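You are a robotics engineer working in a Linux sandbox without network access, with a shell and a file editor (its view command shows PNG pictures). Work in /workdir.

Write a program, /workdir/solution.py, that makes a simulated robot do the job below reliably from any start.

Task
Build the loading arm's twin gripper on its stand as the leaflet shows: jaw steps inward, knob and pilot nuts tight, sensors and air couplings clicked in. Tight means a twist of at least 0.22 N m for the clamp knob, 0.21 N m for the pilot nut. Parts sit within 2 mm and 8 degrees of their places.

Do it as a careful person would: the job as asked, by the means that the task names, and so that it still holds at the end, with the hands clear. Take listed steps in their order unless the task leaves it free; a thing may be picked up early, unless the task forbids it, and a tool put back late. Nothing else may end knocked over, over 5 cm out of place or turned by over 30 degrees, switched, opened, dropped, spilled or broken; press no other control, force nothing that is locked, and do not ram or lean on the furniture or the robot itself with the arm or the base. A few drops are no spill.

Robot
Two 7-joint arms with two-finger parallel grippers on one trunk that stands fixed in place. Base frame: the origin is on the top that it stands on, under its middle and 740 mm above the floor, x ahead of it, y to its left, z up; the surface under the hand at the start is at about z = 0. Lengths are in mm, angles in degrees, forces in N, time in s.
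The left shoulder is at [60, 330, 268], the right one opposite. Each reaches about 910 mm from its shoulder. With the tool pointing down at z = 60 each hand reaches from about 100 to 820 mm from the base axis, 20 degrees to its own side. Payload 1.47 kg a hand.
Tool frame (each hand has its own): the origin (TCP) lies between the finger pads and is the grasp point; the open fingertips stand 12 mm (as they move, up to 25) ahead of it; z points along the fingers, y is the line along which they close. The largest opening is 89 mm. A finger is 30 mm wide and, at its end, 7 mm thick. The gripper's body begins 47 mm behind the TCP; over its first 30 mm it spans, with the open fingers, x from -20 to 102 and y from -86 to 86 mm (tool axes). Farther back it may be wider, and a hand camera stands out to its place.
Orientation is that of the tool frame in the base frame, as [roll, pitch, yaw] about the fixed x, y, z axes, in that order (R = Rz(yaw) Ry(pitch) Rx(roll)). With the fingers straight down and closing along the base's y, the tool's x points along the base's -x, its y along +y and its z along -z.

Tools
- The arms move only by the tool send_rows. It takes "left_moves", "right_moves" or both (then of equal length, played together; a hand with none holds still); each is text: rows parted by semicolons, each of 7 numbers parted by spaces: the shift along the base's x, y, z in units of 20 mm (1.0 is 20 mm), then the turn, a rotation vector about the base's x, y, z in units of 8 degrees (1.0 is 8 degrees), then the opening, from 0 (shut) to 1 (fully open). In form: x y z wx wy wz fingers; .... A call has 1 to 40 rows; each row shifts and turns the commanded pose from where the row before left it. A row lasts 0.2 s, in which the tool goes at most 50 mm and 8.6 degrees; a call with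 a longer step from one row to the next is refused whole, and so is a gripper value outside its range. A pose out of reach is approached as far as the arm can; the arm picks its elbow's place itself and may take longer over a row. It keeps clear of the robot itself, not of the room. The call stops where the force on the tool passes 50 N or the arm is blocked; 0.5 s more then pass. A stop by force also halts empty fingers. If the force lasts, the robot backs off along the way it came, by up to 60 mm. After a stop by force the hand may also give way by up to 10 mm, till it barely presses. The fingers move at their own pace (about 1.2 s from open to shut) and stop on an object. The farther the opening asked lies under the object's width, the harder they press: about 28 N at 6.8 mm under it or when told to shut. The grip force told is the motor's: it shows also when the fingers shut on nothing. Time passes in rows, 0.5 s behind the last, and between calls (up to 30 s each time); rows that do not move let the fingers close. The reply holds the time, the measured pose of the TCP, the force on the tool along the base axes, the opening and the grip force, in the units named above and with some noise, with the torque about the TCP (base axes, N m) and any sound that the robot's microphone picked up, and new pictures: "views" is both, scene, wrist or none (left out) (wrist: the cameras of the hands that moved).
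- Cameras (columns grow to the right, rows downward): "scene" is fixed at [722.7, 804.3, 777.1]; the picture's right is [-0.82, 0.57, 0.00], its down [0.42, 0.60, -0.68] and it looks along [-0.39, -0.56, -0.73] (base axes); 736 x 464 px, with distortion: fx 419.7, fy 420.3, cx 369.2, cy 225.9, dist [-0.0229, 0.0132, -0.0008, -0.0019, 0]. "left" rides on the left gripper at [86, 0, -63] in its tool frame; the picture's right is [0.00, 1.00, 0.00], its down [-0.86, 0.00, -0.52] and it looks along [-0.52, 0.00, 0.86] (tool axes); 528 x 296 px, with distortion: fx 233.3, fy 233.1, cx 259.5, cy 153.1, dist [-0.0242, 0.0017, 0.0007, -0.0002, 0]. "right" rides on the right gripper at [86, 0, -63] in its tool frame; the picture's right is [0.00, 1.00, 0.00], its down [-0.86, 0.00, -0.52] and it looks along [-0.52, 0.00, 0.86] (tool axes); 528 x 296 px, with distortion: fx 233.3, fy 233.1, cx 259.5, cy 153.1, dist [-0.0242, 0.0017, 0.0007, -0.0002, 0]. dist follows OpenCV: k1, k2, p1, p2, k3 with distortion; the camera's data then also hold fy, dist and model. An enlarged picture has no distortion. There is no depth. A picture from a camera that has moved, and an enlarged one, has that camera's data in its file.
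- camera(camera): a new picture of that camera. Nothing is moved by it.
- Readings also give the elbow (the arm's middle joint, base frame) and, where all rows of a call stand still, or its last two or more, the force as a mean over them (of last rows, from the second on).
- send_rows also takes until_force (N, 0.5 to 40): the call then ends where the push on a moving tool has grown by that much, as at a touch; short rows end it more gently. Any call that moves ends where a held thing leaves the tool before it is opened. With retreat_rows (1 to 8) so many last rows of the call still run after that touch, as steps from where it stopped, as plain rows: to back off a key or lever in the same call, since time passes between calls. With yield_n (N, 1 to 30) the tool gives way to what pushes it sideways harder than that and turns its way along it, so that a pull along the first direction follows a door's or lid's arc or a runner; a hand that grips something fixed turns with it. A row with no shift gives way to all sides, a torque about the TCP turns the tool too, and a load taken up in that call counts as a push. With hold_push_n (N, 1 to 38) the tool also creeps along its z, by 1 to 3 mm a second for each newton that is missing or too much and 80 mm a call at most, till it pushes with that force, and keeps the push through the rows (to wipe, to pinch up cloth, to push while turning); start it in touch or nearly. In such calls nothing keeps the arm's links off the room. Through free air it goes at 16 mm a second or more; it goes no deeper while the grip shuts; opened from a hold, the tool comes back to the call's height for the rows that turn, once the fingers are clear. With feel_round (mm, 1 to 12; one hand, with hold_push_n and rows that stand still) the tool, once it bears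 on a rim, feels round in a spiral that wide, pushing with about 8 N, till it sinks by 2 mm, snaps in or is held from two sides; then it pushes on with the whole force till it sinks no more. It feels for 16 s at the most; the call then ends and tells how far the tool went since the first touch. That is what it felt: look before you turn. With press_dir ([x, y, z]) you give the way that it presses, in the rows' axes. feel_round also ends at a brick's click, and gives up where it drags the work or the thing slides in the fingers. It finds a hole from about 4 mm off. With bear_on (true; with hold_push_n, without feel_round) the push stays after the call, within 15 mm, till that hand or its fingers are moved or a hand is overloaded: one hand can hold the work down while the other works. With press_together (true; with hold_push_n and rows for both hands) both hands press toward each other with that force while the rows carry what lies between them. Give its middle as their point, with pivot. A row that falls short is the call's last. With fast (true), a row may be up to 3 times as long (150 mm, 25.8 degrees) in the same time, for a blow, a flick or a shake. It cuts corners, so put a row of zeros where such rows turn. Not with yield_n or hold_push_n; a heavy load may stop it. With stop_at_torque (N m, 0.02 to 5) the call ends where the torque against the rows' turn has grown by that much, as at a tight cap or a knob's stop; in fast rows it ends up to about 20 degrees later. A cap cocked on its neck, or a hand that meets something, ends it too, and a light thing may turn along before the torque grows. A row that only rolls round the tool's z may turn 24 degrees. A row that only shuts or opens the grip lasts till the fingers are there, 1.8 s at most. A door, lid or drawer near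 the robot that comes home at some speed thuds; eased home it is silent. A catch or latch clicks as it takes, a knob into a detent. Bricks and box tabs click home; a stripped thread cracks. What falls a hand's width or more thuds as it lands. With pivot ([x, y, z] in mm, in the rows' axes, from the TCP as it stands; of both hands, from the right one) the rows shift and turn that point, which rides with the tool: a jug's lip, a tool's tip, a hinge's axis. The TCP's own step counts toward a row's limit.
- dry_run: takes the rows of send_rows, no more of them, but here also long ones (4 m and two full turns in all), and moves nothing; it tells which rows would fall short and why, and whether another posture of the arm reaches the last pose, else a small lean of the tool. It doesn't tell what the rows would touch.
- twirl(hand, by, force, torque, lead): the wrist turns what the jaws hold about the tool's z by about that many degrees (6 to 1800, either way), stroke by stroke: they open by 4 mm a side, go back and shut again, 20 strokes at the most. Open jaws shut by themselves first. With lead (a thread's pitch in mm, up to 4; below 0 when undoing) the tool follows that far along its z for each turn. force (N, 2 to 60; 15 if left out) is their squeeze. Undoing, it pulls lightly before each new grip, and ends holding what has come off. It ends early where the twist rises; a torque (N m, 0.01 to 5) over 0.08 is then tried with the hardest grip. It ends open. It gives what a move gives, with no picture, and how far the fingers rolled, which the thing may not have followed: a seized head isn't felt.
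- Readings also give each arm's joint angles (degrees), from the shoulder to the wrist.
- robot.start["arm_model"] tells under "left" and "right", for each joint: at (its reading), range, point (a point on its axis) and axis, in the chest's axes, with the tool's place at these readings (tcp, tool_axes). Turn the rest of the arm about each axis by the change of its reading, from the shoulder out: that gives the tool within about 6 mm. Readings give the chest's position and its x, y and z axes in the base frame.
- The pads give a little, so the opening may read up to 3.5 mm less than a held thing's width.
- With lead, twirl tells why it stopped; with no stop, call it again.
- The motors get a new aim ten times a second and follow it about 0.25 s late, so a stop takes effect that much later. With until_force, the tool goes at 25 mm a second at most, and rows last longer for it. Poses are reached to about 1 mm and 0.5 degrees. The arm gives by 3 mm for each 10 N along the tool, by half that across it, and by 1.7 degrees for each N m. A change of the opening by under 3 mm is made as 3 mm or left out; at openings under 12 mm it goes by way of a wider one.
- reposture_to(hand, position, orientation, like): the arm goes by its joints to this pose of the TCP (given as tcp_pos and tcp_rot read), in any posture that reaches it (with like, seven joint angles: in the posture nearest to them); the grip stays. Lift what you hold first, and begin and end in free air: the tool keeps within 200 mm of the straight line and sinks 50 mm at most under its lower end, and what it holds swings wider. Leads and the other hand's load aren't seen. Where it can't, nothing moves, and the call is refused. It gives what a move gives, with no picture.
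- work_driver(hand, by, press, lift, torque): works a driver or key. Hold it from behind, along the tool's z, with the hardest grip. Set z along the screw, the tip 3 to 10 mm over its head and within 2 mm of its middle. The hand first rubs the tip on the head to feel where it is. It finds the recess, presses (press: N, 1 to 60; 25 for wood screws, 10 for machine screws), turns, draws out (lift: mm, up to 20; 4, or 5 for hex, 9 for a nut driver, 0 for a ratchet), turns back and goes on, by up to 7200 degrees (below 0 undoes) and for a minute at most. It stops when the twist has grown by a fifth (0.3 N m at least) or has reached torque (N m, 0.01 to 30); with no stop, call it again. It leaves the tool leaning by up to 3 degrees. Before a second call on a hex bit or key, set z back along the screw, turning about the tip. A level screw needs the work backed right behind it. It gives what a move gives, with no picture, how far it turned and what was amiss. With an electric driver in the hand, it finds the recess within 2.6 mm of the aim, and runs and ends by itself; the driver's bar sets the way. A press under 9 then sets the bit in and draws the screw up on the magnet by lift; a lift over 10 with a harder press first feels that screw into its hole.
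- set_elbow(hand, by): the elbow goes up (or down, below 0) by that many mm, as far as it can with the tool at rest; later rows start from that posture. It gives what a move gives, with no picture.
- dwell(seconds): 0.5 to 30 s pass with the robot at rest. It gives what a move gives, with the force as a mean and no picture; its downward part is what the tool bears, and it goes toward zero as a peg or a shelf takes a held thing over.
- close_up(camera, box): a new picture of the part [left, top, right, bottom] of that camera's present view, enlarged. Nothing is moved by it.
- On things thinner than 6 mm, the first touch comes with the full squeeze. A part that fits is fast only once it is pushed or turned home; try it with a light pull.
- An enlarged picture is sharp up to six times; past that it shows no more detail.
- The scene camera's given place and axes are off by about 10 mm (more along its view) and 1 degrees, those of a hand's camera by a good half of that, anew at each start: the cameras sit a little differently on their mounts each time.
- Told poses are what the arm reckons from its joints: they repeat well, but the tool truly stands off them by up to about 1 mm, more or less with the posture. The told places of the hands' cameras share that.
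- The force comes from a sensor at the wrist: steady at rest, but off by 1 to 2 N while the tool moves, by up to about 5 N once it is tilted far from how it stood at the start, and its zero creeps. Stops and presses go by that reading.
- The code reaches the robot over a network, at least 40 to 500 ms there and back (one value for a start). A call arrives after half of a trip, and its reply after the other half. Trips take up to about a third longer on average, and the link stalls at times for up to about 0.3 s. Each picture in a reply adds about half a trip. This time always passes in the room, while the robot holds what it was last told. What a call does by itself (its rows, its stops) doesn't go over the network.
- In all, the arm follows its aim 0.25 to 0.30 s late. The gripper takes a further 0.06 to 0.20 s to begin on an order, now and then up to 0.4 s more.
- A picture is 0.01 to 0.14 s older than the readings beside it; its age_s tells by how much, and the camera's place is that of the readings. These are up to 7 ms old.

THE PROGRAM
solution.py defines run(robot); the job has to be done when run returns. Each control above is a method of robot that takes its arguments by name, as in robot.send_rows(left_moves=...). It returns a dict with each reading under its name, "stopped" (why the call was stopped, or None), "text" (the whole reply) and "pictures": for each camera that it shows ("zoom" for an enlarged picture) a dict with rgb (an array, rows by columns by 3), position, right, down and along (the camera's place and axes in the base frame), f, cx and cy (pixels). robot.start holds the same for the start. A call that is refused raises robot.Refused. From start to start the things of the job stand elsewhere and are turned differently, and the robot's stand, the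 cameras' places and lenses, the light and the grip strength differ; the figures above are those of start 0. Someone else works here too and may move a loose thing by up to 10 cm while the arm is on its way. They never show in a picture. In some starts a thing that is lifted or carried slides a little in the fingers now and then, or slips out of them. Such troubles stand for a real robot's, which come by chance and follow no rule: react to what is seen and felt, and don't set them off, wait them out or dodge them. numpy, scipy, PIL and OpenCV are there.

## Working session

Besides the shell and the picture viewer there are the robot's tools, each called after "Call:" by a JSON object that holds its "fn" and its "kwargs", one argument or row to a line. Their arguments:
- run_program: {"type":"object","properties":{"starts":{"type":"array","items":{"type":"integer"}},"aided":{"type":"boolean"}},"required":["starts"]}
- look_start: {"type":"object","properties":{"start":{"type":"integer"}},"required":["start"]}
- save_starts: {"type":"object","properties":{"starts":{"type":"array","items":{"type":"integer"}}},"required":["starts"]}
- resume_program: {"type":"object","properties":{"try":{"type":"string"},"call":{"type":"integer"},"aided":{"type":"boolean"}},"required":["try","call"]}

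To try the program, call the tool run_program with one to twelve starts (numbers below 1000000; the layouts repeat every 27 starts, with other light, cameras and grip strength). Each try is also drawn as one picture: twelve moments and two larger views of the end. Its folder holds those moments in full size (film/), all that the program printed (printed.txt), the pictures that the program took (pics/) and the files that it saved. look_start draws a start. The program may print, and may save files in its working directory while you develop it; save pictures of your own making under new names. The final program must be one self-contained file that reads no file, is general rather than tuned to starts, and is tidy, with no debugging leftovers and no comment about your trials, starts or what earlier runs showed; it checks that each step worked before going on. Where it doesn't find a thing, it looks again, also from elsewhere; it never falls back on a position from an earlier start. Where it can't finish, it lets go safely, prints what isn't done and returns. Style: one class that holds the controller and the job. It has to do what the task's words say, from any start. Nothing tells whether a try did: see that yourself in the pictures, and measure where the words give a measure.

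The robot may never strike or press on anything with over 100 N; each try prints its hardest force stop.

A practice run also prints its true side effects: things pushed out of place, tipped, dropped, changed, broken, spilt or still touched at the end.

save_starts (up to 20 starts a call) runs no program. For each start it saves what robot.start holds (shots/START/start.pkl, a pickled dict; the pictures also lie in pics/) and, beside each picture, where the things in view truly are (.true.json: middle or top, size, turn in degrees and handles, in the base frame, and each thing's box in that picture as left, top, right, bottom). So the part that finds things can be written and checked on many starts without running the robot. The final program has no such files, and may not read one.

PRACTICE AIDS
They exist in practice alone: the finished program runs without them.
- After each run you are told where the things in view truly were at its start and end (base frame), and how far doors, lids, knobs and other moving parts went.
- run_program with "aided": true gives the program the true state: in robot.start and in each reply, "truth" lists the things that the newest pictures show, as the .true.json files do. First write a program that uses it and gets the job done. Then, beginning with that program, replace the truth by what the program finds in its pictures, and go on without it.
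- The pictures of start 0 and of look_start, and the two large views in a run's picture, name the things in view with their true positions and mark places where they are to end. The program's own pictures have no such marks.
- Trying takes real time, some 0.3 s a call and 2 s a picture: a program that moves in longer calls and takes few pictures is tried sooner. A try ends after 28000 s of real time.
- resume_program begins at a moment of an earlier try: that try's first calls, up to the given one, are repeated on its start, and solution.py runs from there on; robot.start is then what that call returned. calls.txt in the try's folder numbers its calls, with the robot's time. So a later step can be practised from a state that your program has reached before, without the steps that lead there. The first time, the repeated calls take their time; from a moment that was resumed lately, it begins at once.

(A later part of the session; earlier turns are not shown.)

```bash
cd /workdir && cat src/f_plan.py src/a_geometry.py
```

```text
# ---------------------------------------------------------------- the leaflet's steps and the ways to hold a part

# Each part and its seat in the stand's frame, in the leaflet's order.
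STEPS = ([('bar', frame(z=BAR_SEAT)), ('knob', frame(z=BAR_TOP))]
         + [('body', frame(rod, 0, BAR_TOP)) for rod in RODS]
         + [('piston', frame(rod, 0, 52.2)) for rod in RODS]
         + [('jaw', frame(rod, 0, 65.5, yaw=slot) @ frame(25.15)) for rod in RODS for slot in SLOTS]
         + [('cover', frame(rod, 0, 75.8)) for rod in RODS]
         + [('nut', frame(rod, 0, 100)) for rod in RODS]
         + [('coupling', frame(x, -SOCKET_Y, 30)) for x in (-SOCKET_X, SOCKET_X)]
         + [('sensor', frame(x, SOCKET_Y, 30)) for x in (-SOCKET_X, SOCKET_X)])
SCREWS, PLUGS = ('knob', 'nut'), ('coupling', 'sensor')

# How far over its seat a part first meets what guides it, and how far the tool may lean there.
ENTRY = {'bar': 28, 'knob': 16, 'body': 74, 'piston': 62, 'jaw': 10, 'cover': 38, 'nut': 14,
         'coupling': 10, 'sensor': 10}
SEAT_LEAN = {'bar': 12, 'coupling': 42, 'sensor': 42}
STANDOFF = 62.0             # the height from which a hand looks at a part before it takes it
HOVER = 22.0                # and over the entry, from which it looks at the seat

# Where the pads can take a part: the point between them, the tool's turn there, the width, and what it costs.
ACROSS, ALONG, UPRIGHT = frame(roll=180), frame(roll=180, yaw=90), frame(roll=90)
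HOLDS = {
    'bar': [((0, 0, 12), ACROSS, 58, 0)] + [((x, 0, 6), frame(roll=180 + skew), 58 + bool(skew), 25 + 2 * abs(skew))
                                            for x in (-31, 31) for skew in (0, -10, 10, -17, 17)],
    'knob': [((0, 0, 21), ACROSS, 35, 0), ((0, 0, 16), UPRIGHT, 32, 40)],
    'body': [((0, 7, 27), ALONG, 58, 0)],
    'piston': [((0, 0, 36), ACROSS, 16, 0), ((0, 0, 11), ACROSS, 21, 20), ((0, 0, 22.5), UPRIGHT, 45, 40)],
    'jaw': [((8, 0, 21.5), ACROSS, 12, 0), ((0, 0, 6.5), ALONG, 26, 20), ((10, 0, 14.4), UPRIGHT, 29, 40),
            ((4, 0, 13), ACROSS, 12, 15), ((0, 0, 17.5), ACROSS, 12, 35)]
    + [((10.2, y, 26), ALONG, 5.5, 30) for y in (-2.5, 2.5)]
    + [((0, 0, 6.5), frame(roll=180, yaw=side * skew), width, 45)
       for skew, width in ((18, 19), (36, 25), (54, 28), (72, 28)) for side in (-1, 1)],
    'cover': [((0, 0, 19), ACROSS, 26, 0), ((0, 0, 2.3), ACROSS, 48, 20)],
    'nut': [((0, 0, 12), ACROSS, 27, 0), ((0, 0, 17), ACROSS, 27, 15), ((0, 0, 11), UPRIGHT, 22, 40)],
    'coupling': [((0, 0, 28), ACROSS, 13, 0), ((0, 0, 12.5), ACROSS, 16, 30), ((0, 0, 19), UPRIGHT, 38, 40)],
    'sensor': [((0, 0, 32), ACROSS, 13, 0), ((0, 0, 12), ACROSS, 16, 30), ((0, 0, 21.8), UPRIGHT, 44, 40)],
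}
# Where that point can lie on a pad: across it, back from its tip, and what that costs.
PAD_SPOTS = [(0, 9, 0), (0, 5.5, 6), (0, 4, 12)] + [
    (side * across, depth, cost) for side in (-1, 1) for across, depth, cost in ((9, 6, 10), (11, 4, 16), (12, 3, 26))]


def spins(kind):
    """The turns about its own axis that leave a part as it is."""
    count = {'bar': 1, 'jaw': 1, 'body': 3}.get(kind, 24)
    return np.array([frame(yaw=360 * i / count) for i in range(count)])


@functools.lru_cache(maxsize=None)
def grips(kind):
    """The ways to hold a kind of part: the tool's pose in the part's frame, the width and a cost."""
    found, boxes = [], bounds(MODELS[kind], frame())
    is_round = len(spins(kind)) > 3
    for point, closing, width, hold_cost in HOLDS[kind]:
        angles = (0, 5) if is_round and closing is UPRIGHT else range(0, 360, 10)
        flips = (0,) if is_round and closing is ACROSS else (0, 180)
        tip, bulk = fingertip(width), hand_balls(width)[hand_balls(width)[:, 3] > 1]
        pads = [(x, side * (width / 2 + 1), tip - z) for x in range(-15, 16, 3) for z in range(0, 38, 3)
                for side in (-1, 1)]
        for flip, angle, (across, depth, cost) in itertools.product(flips, angles, PAD_SPOTS):
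            if kind in SCREWS and closing is ACROSS and across and not angle:
                continue
            pose = frame(*point) @ closing @ frame(pitch=angle, yaw=flip) @ frame(across, 0, depth - tip)
            if ((distances(boxes, place(pose, bulk[:, :3])) - bulk[:, 3]).min() > 0
                    and not within(MODELS[kind], place(pose, pads)).any()):
                found.append(dict(pose=pose, width=width, cost=hold_cost + cost))
    return found


@functools.lru_cache(maxsize=None)
def part_points(kind):
    """Points spread through a part, to keep it clear of other things."""
    return np.vstack([place(solid['pose'], list(itertools.product(*(
        np.linspace(low, high, int((high - low) / 18) + 2) for low, high in zip(solid['low'], solid['high'])))))
        for solid in MODELS[kind] if solid['colour']])


def stance(hand, tool, width, rise, boxes, slants):
    """The cost of coming down to a pose, the opening to do it with and the pose to start from; or None."""
    found = posture(hand, tool)
    if found is None:
        return None
    options, strain = [], (found[0][6] / 70) ** 2 + (found[0][4] / 40) ** 2
    sideways = unit(np.cross(UP, tool[:3, 1]))
    upward = np.cross(tool[:3, 1], sideways)
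    for slack, cost in ((10, 0), (5, 8)):
        balls = np.vstack([hand_balls(width), hand_balls(width + slack)])
        below = min(clearance(hand, tool, balls, boxes), 7)
        for slant in slants if below > 0.7 else ():
            way = rise * (upward / upward[2] + slant * sideways)
            room = min(below, *(clearance(hand, frame(*share * way) @ tool, balls, boxes) for share in (0.25, 0.5, 1)))
            if room > 0.7:
                options.append(dict(tool=tool, over=frame(*way) @ tool, opening=width + slack,
                                    cost=cost + strain + 4 * (7 - room) + 15 * abs(slant)))
            if room > min(below - 1, 4):
                break
        if options and options[-1]['cost'] < strain + 12:
            break
    return min(options, key=lambda option: option['cost'], default=None)


def stances(hand, kind, pose, boxes, rise, steepest=66, skew=8, bias=lambda tool: 0, slants=(0,), choice=None):
    """How a hand can stand at a part: the least cost for each grip, and a function that ranks a grip's stances."""
    choice = choice or grips(kind)
    widths = np.array([grip['width'] for grip in choice])
    tools = pose @ spins(kind) @ np.array([grip['pose'] for grip in choice])[:, None]
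    lean = np.degrees(np.arccos(np.clip(-tools[..., 2, 2], -1, 1)))
    askew = np.degrees(np.arcsin(np.minimum(np.abs(tools[..., 2, 1]), 1)))
    usable = (lean <= steepest) & (askew < skew)
    for width in set(widths):
        these = usable & (widths == width)[:, None]
        balls = np.vstack([hand_balls(width), hand_balls(width + 5)])
        heights = tools[these][:, 2, :3] @ balls[:, :3].T + tools[these][:, 2, 3:]
        usable[these] = (heights - 1.25 * balls[:, 3]).min(1) > 0.9
    least = np.where(usable, lean ** 2 / 100 + askew * (1 if kind == 'bar' else 2), np.inf)

    @functools.lru_cache(maxsize=None)
    def ranked(number):
        options = []
        for tool, cost in zip(tools[number], least[number]):
            found = cost < np.inf and stance(hand, tool, choice[number]['width'], rise, boxes, slants)
            if found:
                options.append(dict(found, cost=cost + found['cost'] + bias(tool)))
        return sorted(options, key=lambda option: option['cost'])

    return least.min(1), ranked


def cheapest(kind, start, end):
    """The best grip for taking a part from one set of stances to another, with its stances; or None."""
    costs = np.array([grip['cost'] for grip in grips(kind)])
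    floor, found = costs + start[0] + end[0], []
    for number in np.argsort(floor):
        if len(found) == 5 or floor[number] >= min([np.inf] + [plan['cost'] for plan in found]):
            break
        if start[1](number) and end[1](number):
            take, puts = start[1](number)[0], end[1](number)
            found.append(dict(grip=number, take=take, puts=puts, cost=costs[number] + take['cost'] + puts[0]['cost']))
    return min(found, key=lambda plan: plan['cost'], default=None)


def moves(hand, kind, takes, way, spots, boxes):
    """Plans for taking a part and laying it down in a certain way at one of some spots."""
    for spot, yaw in itertools.product(spots, range(0, period(kind, *way), 30)):
        goal = rested(kind, frame(0, 0, 0, *way, yaw)[:3, :3], spot)
        puts = stances(hand, kind, goal, boxes, STANDOFF)
        if np.isinf(takes[0] + puts[0]).all():
            return
        plan = cheapest(kind, takes, puts)
        if plan:
            settles = way in TILTED.get(kind, ())
            yield dict(plan, hand=hand, goal=rested(kind, frame(yaw=yaw)[:3, :3], spot) if settles else goal)


def ways_to_lay(kind, below=np.inf):
    """The ways to lay a part down that leave it tipped by less than an angle, the best first."""
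    odd = sorted((upset(kind, frame(0, 0, 0, *way)), way) for way in RESTING[kind][1:])
    return RESTING[kind][:1] + TILTED.get(kind, []) + [way for angle, way in odd if angle < below]

"""Builds the twin gripper on its stand, in the order of the leaflet.

Things are found by matching solid models against the hand cameras' pictures. Every move is
checked against a model of the bench, and every step is checked by feel and by sight.
Lengths are in mm and angles in degrees; a pose is a 4 x 4 matrix.
"""
import functools
import itertools

import cv2
import numpy as np
from scipy.spatial.transform import Rotation

# ---------------------------------------------------------------- poses

UP = np.array([0.0, 0.0, 1.0])


def turn(vector):
    return cv2.Rodrigues(np.radians(np.asarray(vector, float)))[0]


def turn_vector(rotation):
    return np.degrees(Rotation.from_matrix(rotation).as_rotvec())


def frame(x=0.0, y=0.0, z=0.0, roll=0.0, pitch=0.0, yaw=0.0):
    (cr, cp, cy), (sr, sp, sy) = (f(np.radians([roll, pitch, yaw])) for f in (np.cos, np.sin))
    return np.array([[cy * cp, cy * sp * sr - sy * cr, cy * sp * cr + sy * sr, x],
                     [sy * cp, sy * sp * sr + cy * cr, sy * sp * cr - cy * sr, y],
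                     [-sp, cp * sr, cp * cr, z],
                     [0.0, 0.0, 0.0, 1.0]])


def pose_of(position, rotation):
    pose = np.eye(4)
    pose[:3, :3], pose[:3, 3] = rotation, position
    return pose


def inverse(pose):
    return pose_of(-pose[:3, :3].T @ pose[:3, 3], pose[:3, :3].T)


def place(pose, points):
    return np.asarray(points, float) @ pose[:3, :3].T + pose[:3, 3]


def nudged(pose, change):
    """The pose shifted by change[:3] and turned about its origin by change[3:], in outer axes."""
    return pose_of(pose[:3, 3] + change[:3], turn(change[3:6]) @ pose[:3, :3])


def raised(pose, height):
    return pose_of(pose[:3, 3] + height * UP, pose[:3, :3])


def gap(a, b):
    """The shift and the turn between two poses."""
    cosine = (np.trace(a[:3, :3].T @ b[:3, :3]) - 1) / 2
    return np.linalg.norm(a[:3, 3] - b[:3, 3]), np.degrees(np.arccos(np.clip(cosine, -1, 1)))


def tilt(pose):
    return np.degrees(np.arccos(np.clip(pose[2, 2], -1, 1)))


def heading(vector):
    return np.degrees(np.arctan2(vector[1], vector[0]))


def wrapped(angle):
    return (angle + 180) % 360 - 180


def unit(vector):
    return vector / (np.linalg.norm(vector, axis=-1, keepdims=True) + 1e-12)


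def blend(start, end, share):
    return nudged(start, share * np.r_[end[:3, 3] - start[:3, 3], turn_vector(end[:3, :3] @ start[:3, :3].T)])


def line(start, end, stride=40.0, swing=8.0):
    """Poses on the straight way from start (left out) to end."""
    shift, angle = gap(start, end)
    count = max(1, int(np.ceil(max(shift / stride, angle / swing))))
    return [blend(start, end, (i + 1) / count) for i in range(count)]


# ---------------------------------------------------------------- solids

COLOURS = ('black', 'grey', 'white', 'yellow', 'red', 'blue', 'green', 'wood')
NOTHING = np.zeros((0, 17))


def lathe(profile, colour, x=0.0, y=0.0, pose=None):
    """A turned solid given by (radius, height) pairs; without a colour it is a hole."""
    profile = np.array(profile, float)
    radius, low, high = profile[:, 0].max(), profile[0, 1], profile[-1, 1]
    ring = np.exp(1j * np.linspace(0, 2 * np.pi, 16, endpoint=False))
    corners = [(r * c.real, r * c.imag, z) for r, z in profile for c in ring]
    return dict(round=True, shape=profile, colour=colour, corners=np.array(corners),
                pose=frame(x, y) if pose is None else pose,
                low=np.array([-radius, -radius, low]), high=np.array([radius, radius, high]))


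def prism(outline, low, high, colour, pose=None):
    """A solid raised from a convex, anticlockwise outline."""
    outline = np.array(outline, float)
    corners = np.array([(x, y, z) for z in (low, high) for x, y in outline])
    return dict(round=False, shape=outline, colour=colour, corners=corners,
                pose=frame() if pose is None else pose, low=corners.min(0), high=corners.max(0))


def block(x0, x1, y0, y1, low, high, colour, pose=None, corner=0.0):
    outline = [(x0 + corner, y0), (x1 - corner, y0), (x1, y0 + corner), (x1, y1 - corner),
               (x1 - corner, y1), (x0 + corner, y1), (x0, y1 - corner), (x0, y0 + corner)]
    return prism(outline if corner else outline[::2], low, high, colour, pose)


def post(radius, low, high, colour, x=0.0, y=0.0, chamfer=0.0):
    top = [(radius, high - chamfer), (radius - chamfer, high)] if chamfer else [(radius, high)]
    return lathe([(radius, low)] + top, colour, x, y)


def hole(radius, low, high, x=0.0, y=0.0, chamfer=0.7):
    return post(radius, low, high, None, x, y) if not chamfer else lathe(
        [(radius, low), (radius, high - chamfer), (radius + chamfer, high)], None, x, y)


def bounds(solids, pose):
    """The bounding boxes and cylinders of solids, one row each: pose inverse, half size, round, colour."""
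    rows = [np.r_[inverse(pose @ s['pose'] @ frame(*(s['low'] + s['high']) / 2))[:3].ravel(),
                  (s['high'] - s['low']) / 2, s['round'], COLOURS.index(s['colour'])] for s in solids if s['colour']]
    return np.vstack([NOTHING, *rows])


def grown(boxes, margin):
    return boxes + np.r_[np.zeros(12), margin, margin, margin, 0, 0]


def in_bounds_axes(boxes, points):
    maps = boxes[:, :12].reshape(-1, 3, 4)
    return points @ maps[:, :, :3].transpose(0, 2, 1) + maps[:, None, :, 3]


def distances(boxes, points):
    """The signed distance from each bounding shape (rows) to each point (columns)."""
    local = np.abs(in_bounds_axes(boxes, points))
    rounds = boxes[:, 15] > 0
    local[rounds, :, 0] = np.hypot(local[rounds, :, 0], local[rounds, :, 1])
    local[rounds, :, 1] = -1e3
    local -= boxes[:, None, 12:15]
    return np.linalg.norm(np.maximum(local, 0), axis=2) + np.minimum(local.max(2), 0)


def hidden_by(boxes, points, eye):
    """Which points have one of the bounding shapes between them and the eye."""
    if not len(boxes) or not len(points):
        return np.zeros(len(points), bool)
    start = in_bounds_axes(boxes, points)
    way = in_bounds_axes(boxes, eye[None]) - start + 1e-9
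    half = boxes[:, None, 12:15]
    ends = np.stack([(-half - start) / way, (half - start) / way])
    enter, leave = ends.min(0).max(2), ends.max(0).min(2)
    a, b = (way[..., :2] ** 2).sum(2), (start[..., :2] * way[..., :2]).sum(2)
    root = np.sqrt(np.maximum(b * b - a * ((start[..., :2] ** 2).sum(2) - half[..., 0] ** 2), 0))
    rounds = boxes[:, 15:16] > 0
    enter = np.where(rounds, np.maximum(enter, (-b - root) / a), enter)
    leave = np.where(rounds, np.minimum(leave, (-b + root) / a), leave)
    return (np.minimum(leave, 1) - np.maximum(enter, 0) > 0.006).any(0)


def within(solids, points, skin=0.15):
    """Which points lie in the material of a model; holes count after the solids before them."""
    full = np.zeros(len(points), bool)
    for solid in solids:
        margin = skin if solid['colour'] else -skin
        local = place(inverse(solid['pose']), points)
        near = np.flatnonzero(((local > solid['low'] + margin)
                               & (local < solid['high'] - margin)).all(1))
        local, shape = local[near], solid['shape']
        if solid['round']:
            hit = np.hypot(*local[:, :2].T) < np.interp(local[:, 2], *shape.T[::-1]) - margin
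        else:
            inward = unit(np.roll(shape, -1, 0) - shape)[:, ::-1] * [-1, 1]
            hit = (local[:, :2] @ inward.T - (shape * inward).sum(1) > margin).all(1)
        full[near[hit]] = bool(solid['colour'])
    return full


def edge_points(solids, eye, spacing):
    """Points on the edges and outlines of a model that the eye sees, and their directions."""
    points, directions = [], []
    for solid in solids:
        shape, lines, arcs = solid['shape'], [], []
        if solid['round']:
            x, y, z = place(inverse(solid['pose']), eye)
            for radius, height in shape:
                count = max(10, int(2 * np.pi * radius / spacing))
                ring = np.exp(2j * np.pi * np.arange(count) / count)
                arcs.append(np.c_[radius * ring.real, radius * ring.imag, np.full(count, height),
                                  -ring.imag, ring.real, np.zeros(count)])
            for (r0, z0), (r1, z1) in zip(shape, shape[1:]):
                cosine = (r0 + (r1 - r0) * (z - z0) / (z1 - z0)) / (np.hypot(x, y) + 1e-9)
                if solid['colour'] and abs(cosine) < 1:
                    for angle in np.arctan2(y, x) + np.arccos(cosine) * np.array([1, -1]):
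                        c, s = np.cos(angle), np.sin(angle)
                        lines.append((r0 * c, r0 * s, z0, r1 * c, r1 * s, z1))
        else:
            low, high = solid['low'][2], solid['high'][2]
            sides = unit(np.roll(shape, -1, 0) - shape)
            for a, b, bend in zip(shape, np.roll(shape, -1, 0), (sides * np.roll(sides, 1, 0)).sum(1)):
                lines += [(*a, low, *b, low), (*a, high, *b, high)] + [(*a, low, *a, high)] * int(bend < 0.8)
        if lines:
            start, way = np.hsplit(np.array(lines), 2)
            way = way - start
            counts = np.round(np.linalg.norm(way, axis=1) / spacing).astype(int)
            index = np.repeat(np.arange(len(lines)), counts)
            share = (np.arange(len(index)) - (np.cumsum(counts) - counts)[index] + 0.5) / counts[index]
            arcs.append(np.c_[start[index] + share[:, None] * way[index], unit(way[index])])
        found = np.vstack(arcs)
        points.append(place(solid['pose'], found[:, :3]))
        directions.append(found[:, 3:] @ solid['pose'][:3, :3].T)
    points, directions = np.vstack(points), np.vstack(directions)
    for steps in (np.array([0.4, 0.9, 1.6, 2.6]), np.r_[4:20:2.0, 20:64:4.0]):
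        rays = points[:, None] + steps[:, None] * unit(eye - points)[:, None]
        seen = ~within(solids, rays.reshape(-1, 3)).reshape(-1, len(steps)).any(1)
        points, directions = points[seen], directions[seen]
    return points, directions
```

```bash
cd /workdir && cat src/b_models.py src/c_arm.py
```

```text
# ---------------------------------------------------------------- the things of the job

BAR_SEAT = 28.0             # heights over the bench, on the stand
BAR_TOP = 40.0
RODS = (-85.0, 85.0)
SLOTS = (90.0, 210.0, 330.0)
SOCKET_X, SOCKET_Y = 146.0, 15.0
RACK_TOP = 15.5
RACK_HOLES = {'sensor': (-60.0, -20.0), 'coupling': (20.0, 60.0)}


def polar(radius, angle):
    return radius * np.cos(np.radians(angle)), radius * np.sin(np.radians(angle))


def stand_model():
    solids = [block(-149.6, 149.6, -47.7, 47.7, 0, 10, 'green'), post(30, 10, 27.4, 'blue'),
              post(4, 28, 56, 'grey', chamfer=1), block(-120.3, -29.9, -45.8, -34.4, 10, 10.1, 'white'),
              post(4, 28, 39, 'grey', -36, chamfer=1), post(3, 28, 39, 'grey', 36, chamfer=1)]
    for side in (frame(), frame(yaw=180)):
        solids += [block(29, 140, -8, 8, 10, 27.7, 'green', side),
                   block(106.2, 129.8, -23.8, 23.8, 10, 27.7, 'green', side)]
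    return solids


def bar_model():
    solids = [block(-161.8, 161.8, -28.9, 28.9, 0, 11.9, 'blue', corner=5),
              hole(4.3, 0, 11.9), hole(4.2, 0, 11.9, -36), hole(3.2, 0, 11.9, 36)]
    for rod in RODS:
        solids.append(post(4, 11.9, 85.8, 'grey', rod, chamfer=1))
        solids += [post(2.7, 11.9, 17.4, 'grey', rod + x, y, 0.8) for x, y in (polar(20, a) for a in SLOTS)]
    for x in (-SOCKET_X, SOCKET_X):
        solids += [post(9.6, 11.9, 12, 'yellow', x, SOCKET_Y), hole(5.25, 0, 12, x, SOCKET_Y),
                   post(9.6, 11.9, 12, 'white', x, -SOCKET_Y), hole(3.75, 0, 12, x, -SOCKET_Y)]
    return solids


def body_model():
    solids = [lathe([(29, 0), (29, 12), (29, 25.4)], 'grey')]
    land = [polar(29, a) for a in np.linspace(-47, 47, 14)] + [polar(13.2, 30.5), polar(13.2, -30.5)]
    for angle in SLOTS:
        solids += [prism(land, 25.4, 35.6, 'grey', frame(yaw=angle + 60)),
                   block(27.5, 34, -5.8, 5.8, 17.6, 25.4, 'grey', frame(yaw=angle)),
                   post(2.45, 25.4, 33.6, 'grey', *polar(18.55, angle), 0.8)]
    return solids + [hole(11, 12, 25.4, chamfer=0), hole(4.4, 0, 12)]


def rack_model():
    holes = [hole(radius, 3, RACK_TOP, x, chamfer=0.5)
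             for kind, radius in (('sensor', 5.2), ('coupling', 3.65)) for x in RACK_HOLES[kind]]
    return [block(-85, 85, -18, 18, 0, RACK_TOP, 'white', corner=4)] + holes


MODELS = {
    'stand': stand_model(),
    'rack': rack_model(),
    'rest': [block(-110, -90, -38, 38, 0, 12, 'wood'), block(90, 110, -38, 38, 0, 12, 'wood'),
             block(-90, 90, -8, 8, 0, 6, 'wood')],
    'bar': bar_model(),
    'knob': [post(10, 0, 10, 'black'), post(17.6, 10, 32, 'black', chamfer=1), hole(4.3, 0, 32, chamfer=1.2)],
    'body': body_model(),
    'piston': [lathe([(9.8, 0), (10.4, 0.6), (10.4, 21.6), (9.8, 22.2)], 'yellow'),
               post(7.9, 22.2, 44.9, 'yellow', chamfer=0.7), hole(4.4, 0, 44.9)],
    'jaw': [block(-13, 12.9, -5.9, 5.9, 0, 9.6, 'black'), block(0.2, 12.9, -5.9, 5.9, 9.6, 17.8, 'black'),
            block(7.4, 12.9, -5.9, 5.9, 17.8, 28.8, 'black'), hole(2.75, 0, 9.6, -6.6, chamfer=0.6)],
    'cover': [post(24, 0, 4.6, 'red', chamfer=0.75), post(13, 4.6, 23.8, 'red', chamfer=0.75),
              hole(8.3, 0, 23.8)],
    'nut': [lathe([(12.5, 0), (14, 1.5), (14, 20.5), (12.5, 22)], 'grey'), hole(4.3, 0, 22, chamfer=1.5)],
    'coupling': [lathe([(2.7, 0), (3.4, 0.8), (3.4, 10)], 'yellow'), post(8, 10, 15, 'yellow'),
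                 post(6.5, 15, 34, 'white'), post(7, 34, 38, 'blue', chamfer=0.8)],
    'sensor': [lathe([(4.1, 0), (4.9, 0.8), (4.9, 9.9)], 'grey'), post(8, 9.9, 13.9, 'grey'),
               post(6.5, 13.9, 35.9, 'yellow'), post(6.5, 35.9, 43.7, 'black', chamfer=1.5)],
}

# How many of each loose part there are, and the ways (roll, pitch) in which it can lie, the usual one first.
COUNTS = {'knob': 1, 'body': 2, 'piston': 2, 'jaw': 6, 'cover': 2, 'nut': 2, 'coupling': 2, 'sensor': 2}
RESTING = {
    'bar': [(0, 0)],
    'knob': [(0, 0), (0, 180), (0, 90)],
    'body': [(0, 0), (0, 180), (90, 0)],
    'piston': [(0, 0), (0, 90), (0, 180)],
    'jaw': [(0, 0), (90, 0), (-90, 0), (0, 90), (0, -136.7)],
    'cover': [(0, 0), (0, 180), (0, 120)],
    'nut': [(0, 0), (0, 90)],
    'coupling': [(0, 93.5), (0, 180)],
    'sensor': [(0, 93), (0, 180)],
}
# Ways in which a part can be let go so that it settles on its base.
TILTED = {'jaw': [(0, 18), (0, -22), (0, -40)], 'cover': [(0, 20), (0, 40)], 'body': [(20, 0)], 'knob': [(0, 12)]}
CORNERS = {kind: np.vstack([place(solid['pose'], solid['corners']) for solid in solids if solid['colour']])
           for kind, solids in MODELS.items()}
MIDDLES = {kind: np.array([0, 0, corners[:, 2].max() / 2]) for kind, corners in CORNERS.items()}


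def rested(kind, rotation, spot):
    """The pose of a thing with that rotation whose middle is over a spot, and which touches the spot's level."""
    middle = rotation @ MIDDLES[kind]
    return pose_of([spot[0] - middle[0], spot[1] - middle[1], spot[2] - (CORNERS[kind] @ rotation[2]).min()], rotation)


def period(kind, roll, pitch):
    """The turn on the bench after which a part that lies that way looks the same."""
    return 360 if kind in ('bar', 'jaw') or (roll + pitch) % 180 else 120 if kind == 'body' else 1


@functools.lru_cache(maxsize=None)
def filling(kind):
    """Points that fill a part's material evenly."""
    axes = (np.arange(low + 1, high, 4) for low, high in zip(CORNERS[kind].min(0), CORNERS[kind].max(0)))
    points = np.array(list(itertools.product(*axes)))
    return points[within(MODELS[kind], points)]


@functools.lru_cache(maxsize=None)
def attitudes(kind):
    """The rotations in which a loose part is sought."""
    return [frame(0, 0, 0, *way, yaw)[:3, :3] for way in RESTING[kind] for yaw in range(0, period(kind, *way), 15)]


@functools.lru_cache(maxsize=None)
def all_attitudes(kind):
    """Rotations spread evenly over all that a part can have; a nut is the same either way up."""
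    return [(frame(pitch=pitch, yaw=yaw) @ frame(yaw=spin))[:3, :3]
            for pitch in range(0, 91 if kind == 'nut' else 181, 18)
            for yaw in np.linspace(0, 360, max(1, round(polar(20, pitch)[1])), endpoint=False)
            for spin in range(0, period(kind, 0, 0), 20)]


def thing_at(kind, pose):
    return dict(kind=kind, pose=pose, boxes=bounds(MODELS[kind], pose))


def middle_of(thing):
    return place(thing['pose'], MIDDLES[thing['kind']])


def upset(kind, pose):
    """By how much a part is tipped from the way in which it usually lies."""
    return abs(tilt(pose) - RESTING[kind][0][1])


def lies_as_usual(kind, pose):
    return upset(kind, pose) < 10


# The leaflet's face with its printed frames, and the room that it takes on its easel, from the middle of its foot.
FACE = frame(roll=60)
LEAFLET = ([block(-215, 215, 0, 305, -4, 0, 'white', FACE), block(58, 196, 29, 70, 0, 0.1, 'blue', FACE)]
           + [block(x, x + 103, y, y + 89, 0, 0.1, 'white', FACE) for x in (-206, -103, 0, 103) for y in (98, 187)]
           + [block(x0, x1, 9, 98, 0, 0.1, 'white', FACE) for x0, x1 in ((-206, -103), (-103, 51.5), (51.5, 206))])
EASEL = [block(-219, 219, 0, 312, -10, 2, 'black', FACE), block(-217, 217, 0, 190, 0, 3, 'white'),
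         block(-110, 110, 55, 200, 0, 90, 'white'), block(-110, 110, 110, 200, 0, 190, 'white')]

# In the stand's frame.
WALL = [block(-1500, 1500, 452, 700, -50, 1500, 'white')]
BOLTS = [post(7, 10, 16, 'black', x, y) for x in (-140, 140) for y in (-36, 36)]
# ---------------------------------------------------------------- the robot

HANDS = ('left', 'right')
SHOULDERS = {'left': np.array([60.0, 330.0, 268.0]), 'right': np.array([60.0, -330.0, 268.0])}
UPPER_ARM, FOREARM = np.hypot(52.5, 293.0), np.hypot(77.5, 342.5)
WRIST_OFFSET, HAND_LENGTH = 76.0, 247.0
FULL_OPENING = 89.0
DOWNWARD = frame(roll=180)
CAMERA_MOUNT = frame(86, 0, -63, pitch=-31.1) @ frame(yaw=90)
TRUNK = [post(56, 0, 70, 'grey'), block(-250, 64, -32, 32, 65, 140, 'black'),
         block(-400, -40, -40, 40, 100, 500, 'black')]


def other(hand):
    return HANDS[hand == 'left']


def posture(hand, pose):
    """Joint angles, elbow and wrist for a tool pose with the elbow up; None if out of easy reach."""
    shoulder, along = SHOULDERS[hand], pose[:3, 2]
    offset = (pose[:3, 3] - shoulder) * [1, 1, 0]
    for _ in range(6):
        offset = unit(offset - along * (offset @ along))
        wrist = pose[:3, 3] - HAND_LENGTH * along - WRIST_OFFSET * offset - shoulder
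        span = np.linalg.norm(wrist)
        reach = np.clip(span, 140, UPPER_ARM + FOREARM - 8)
        outward = unit(wrist * [1, 1, 0])
        slope = np.arctan2(wrist @ outward, wrist[2])
        upper = slope - np.arccos((UPPER_ARM ** 2 + reach ** 2 - FOREARM ** 2) / (2 * UPPER_ARM * reach))
        lower = slope + np.arccos((FOREARM ** 2 + reach ** 2 - UPPER_ARM ** 2) / (2 * FOREARM * reach))
        lower += np.arctan2(77.5, 342.5)
        forearm = np.sin(lower) * outward + np.cos(lower) * UP
        offset = offset + unit(forearm - along * (forearm @ along))
    offset = unit(offset)
    if span != reach or wrist @ outward < 70:
        return None
    hinge, across = unit(np.cross(forearm, along)), np.cross(UP, outward)
    sense = 1 if hand == 'right' else -1
    lift = upper - np.arctan2(52.5, 293.0)
    joints = np.degrees([sense * np.arctan2(outward[1], outward[0]), lift, 0, lower - lift,
                         sense * np.arctan2(np.cross(across, hinge) @ forearm, across @ hinge),
                         np.arccos(forearm @ along),
                         sense * np.arctan2(np.cross(offset, pose[:3, 0]) @ along, offset @ pose[:3, 0])])
    if (np.abs(joints) > [165, 105, 1, 178, 110, 165, 163]).any() or joints[5] < 12:
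        return None
    return joints, shoulder + UPPER_ARM * (np.sin(upper) * outward + np.cos(upper) * UP), shoulder + wrist


def arm_terms(hand, pose, wrist_angle):
    """A tool pose as bearing, radius, height, lean and roll, all relative to the arm's base."""
    offset = pose[:3, 3] - SHOULDERS[hand] * [1, 1, 0]
    bearing = heading(offset)
    relative = turn([0, 0, -bearing]) @ pose[:3, :3] @ DOWNWARD[:3, :3]
    lean = unit(np.cross(UP, relative[:, 2])) * tilt(relative)
    roll = heading((turn(-lean) @ relative)[:, 0])
    expected = wrist_angle * (1 if hand == 'left' else -1)
    return np.array([bearing, np.hypot(*offset[:2]), offset[2], *lean[:2], expected + wrapped(roll - expected)])


def arm_pose(hand, terms):
    bearing, radius, height, lean_x, lean_y, roll = terms
    return (frame(*SHOULDERS[hand][:2], yaw=bearing) @ pose_of([radius, 0, height], turn([lean_x, lean_y, 0]))
            @ frame(yaw=roll) @ DOWNWARD)


def fingertip(opening):
    """How far the fingertips stand ahead of the tool's origin."""
    return np.sqrt(55.0 ** 2 - (opening / 2 - 9) ** 2) - 30.0


def finger_solids(opening):
    """Pads, plates and backings of both fingers as the hand's camera sees them."""
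    tip, inner = fingertip(opening) - 2, opening / 2
    return [solid for side in (frame(), frame(yaw=180)) for solid in (
        block(-14.6, 14.6, inner, inner + 2.4, tip - 36.8, tip - 0.3, 'black', side),
        block(-14.6, 14.6, inner + 2.4, inner + 7.5, tip - 37.8, tip, 'black', side),
        block(-8.7, 8.7, inner + 7.5, inner + 13.3, tip - 40, tip - 10.5, 'black', side))]


def knuckle_solids(opening):
    tip, inner = fingertip(opening), opening / 2
    return [block(-15, 15, inner - 2, inner + 24, tip - 70, tip - 39, 'black', side)
            for side in (frame(), frame(yaw=180))]


@functools.lru_cache(maxsize=None)
def hand_balls(opening):
    """The hand as balls (x, y, z, radius) in the tool's frame."""
    tip, inner = fingertip(opening), opening / 2
    knuckle = np.interp(opening, [13, 36, 62, 89], [52, 62, 72, 80]), np.interp(opening, [13, 89], [-46, -72])
    balls = []
    for side in (-1, 1):
        balls += [(x, side * (inner + y), tip - z, 1) for x in np.linspace(-14, 14, 6)
                  for y in (1, 6) for z in (1, 7, 14, 22, 30, 38)]
        balls += [(x, side * (inner + 9), tip - z, 3.5) for x in (-6, 0, 6) for z in (13, 20, 28, 36)]
        balls += [(x, side * (inner + 8), tip - 47, 8) for x in (-8, 8)]
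        balls += [(0, side * (inner + 8 + s * (knuckle[0] - inner - 8)), tip - 47 + s * (knuckle[1] - tip + 47), 8)
                  for s in (0.33, 0.67, 1)]
    balls += [(x, y, -58, 11) for x in (-10, 10) for y in np.linspace(-42, 42, 8)]
    balls += [(0, y, z, r) for z, r in ((-80, 28), (-110, 33), (-140, 38)) for y in (-24, 0, 24)]
    balls += [(-42, y, z, 17) for y in (-8, 8) for z in (-95, -110)]
    balls += [(92, 0, -79, 23), (70, 0, -100, 10), (52, 0, -112, 10), (0, 0, -175, 56), (0, 0, -230, 55)]
    return np.array(balls, float)


def swept_balls(first, last):
    """The hand as balls while its fingers go from one opening to another."""
    openings = np.linspace(first, last, int(abs(last - first) / 18) + 2)
    return np.unique(np.vstack([hand_balls(round(opening)) for opening in openings]), axis=0)


def arm_balls(hand, elbow, wrist):
    shoulder = SHOULDERS[hand]
    return np.array([(*(shoulder + elbow) / 2, 75), (*elbow, 75), (*(2 * elbow + wrist) / 3, 70),
                     (*(elbow + 2 * wrist) / 3, 65), (*wrist, 65)])


def arm_base(hand):
    x, y = SHOULDERS[hand][:2]
    return [post(64, 0, 12, 'white', x, y), post(47, 12, 340, 'white', x, y),
            block(x - 95, x - 40, y - 30, y + 30, 20, 65, 'white')]


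# The room round each arm's base that the robot keeps the hands out of.
KEEP_OUT = {hand: bounds([post(63, 0, 115, 'white', x + 15, y), post(74, 115, 345, 'white', x, y)]
                         + arm_base(hand), frame()) for hand, (x, y, _) in SHOULDERS.items()}


def rows(start, poses, opening):
    """The text of the rows that lead from start through poses."""
    steps = [np.r_[(b[:3, 3] - a[:3, 3]) / 20, turn_vector(b[:3, :3] @ a[:3, :3].T) / 8, opening / FULL_OPENING]
             for a, b in zip([start] + poses, poses)]
    return ';'.join(' '.join(f'{value:.5f}' for value in step) for step in steps)


def sweep(hand, start, end):
    """Poses on the way between two sets of arm terms, a row apart."""
    poses = [arm_pose(hand, start + (end - start) * i / 4) for i in range(5)]
    shift, angle = 4 * np.max([gap(a, b) for a, b in zip(poses, poses[1:])], axis=0)
    count = int(np.ceil(max(shift / 42, (angle + abs(end[0] - start[0]) / 3) / 7.5) - 0.01))
    return [arm_pose(hand, start + (end - start) * (i + 1) / count) for i in range(count)]


def clearance(hand, pose, balls, boxes):
    """The least gap between the arm, with balls on its tool, and bounding shapes; below 0 out of reach."""
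    near = np.vstack([boxes[distances(boxes, pose[None, :3, 3])[:, 0] < 330], KEEP_OUT[hand]])
    room, found = (distances(near, place(pose, balls[:, :3])) - balls[:, 3]).min(), posture(hand, pose)
    if found is None:
        return min(room, -1.0)
    links = arm_balls(hand, *found[1:])
    return min(room, (distances(boxes, links[:, :3]) - links[:, 3]).min())


def detours(first, last):
    """Corners, in arm terms, of ways between two poses: the plain and low ways first, then random ones."""
    def over(end, height):
        return np.r_[end[:2], max(end[2], height), end[3:]]

    yield [first, last]
    low, high = sorted([first[2], last[2]])
    for height in (low, high, high + 30, high + 70, high + 120, high + 200):
        for widest, upright in ((900, 1), (600, 1), (480, 0), (360, 0), (250, 0)):
            tops = [over(end, min(height, end[2] + widest / 4)) for end in (first, last)]
            inner = [np.r_[end[0], np.clip(end[1], 240, widest), max(end[2], height), upright * end[3:5], end[5]]
                     for end in (first, last)]
            yield [first, tops[0], *inner, tops[1], last]
    random = np.random.default_rng(0)
    for _ in range(250):
        inner = first + np.sort(random.random((2, 6)), axis=0) * (last - first)
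        inner[:, 1:3] = random.uniform([220, 100], [600, 380], (2, 2))
        ends = np.array([first, last])
        ends[:, :2] += random.uniform(-1, 1, (2, 2)) * [9, 70] * random.integers(2, size=(2, 1))
        ends[:, 2] += random.uniform(0, 80, 2)
        yield [first, ends[0], *inner, ends[1], last]


def routes(hand, start, wrist_angle, goal, balls, boxes):
    """Free ways from start to goal, as poses a row apart; first those with room to spare."""
    rooms = [clearance(hand, pose, balls, boxes) for pose in (start, goal)]
    if rooms[1] < 0:
        return

    def free(pose):
        wanted = min(room - 1 + 0.15 * max(gap(pose, end)[0] - 40, 0) for room, end in zip(rooms, (start, goal)))
        return clearance(hand, pose, balls, boxes) >= min(margin, wanted)

    first, last = arm_terms(hand, start, wrist_angle), arm_terms(hand, goal, posture(hand, goal)[0][6])
    for margin, corners in itertools.product((14, 6), detours(first, last)):
        if all(free(arm_pose(hand, corner)) for corner in corners[1:-1]):
            legs = [leg for leg in (sweep(hand, a, b) for a, b in zip(corners, corners[1:])) if leg]
            poses = [pose for leg in legs for pose in leg]
            halves = (blend(a, b, 0.5) for a, b in zip([start] + poses, poses))
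            if all(map(free, poses[::3])) and all(map(free, poses)) and all(map(free, halves)):
                yield [pose for leg in legs for pose in leg + leg[-1:]] or [goal]


def vantage(point, yaw, lean, distance):
    """The tool's pose from which its camera sees a point; a lean lifts the camera's side."""
    rotation = (frame(yaw=yaw, pitch=-lean) @ DOWNWARD)[:3, :3]
    return pose_of(point - rotation @ place(CAMERA_MOUNT, distance * unit(np.array([0, -0.18, 1]))), rotation)
```

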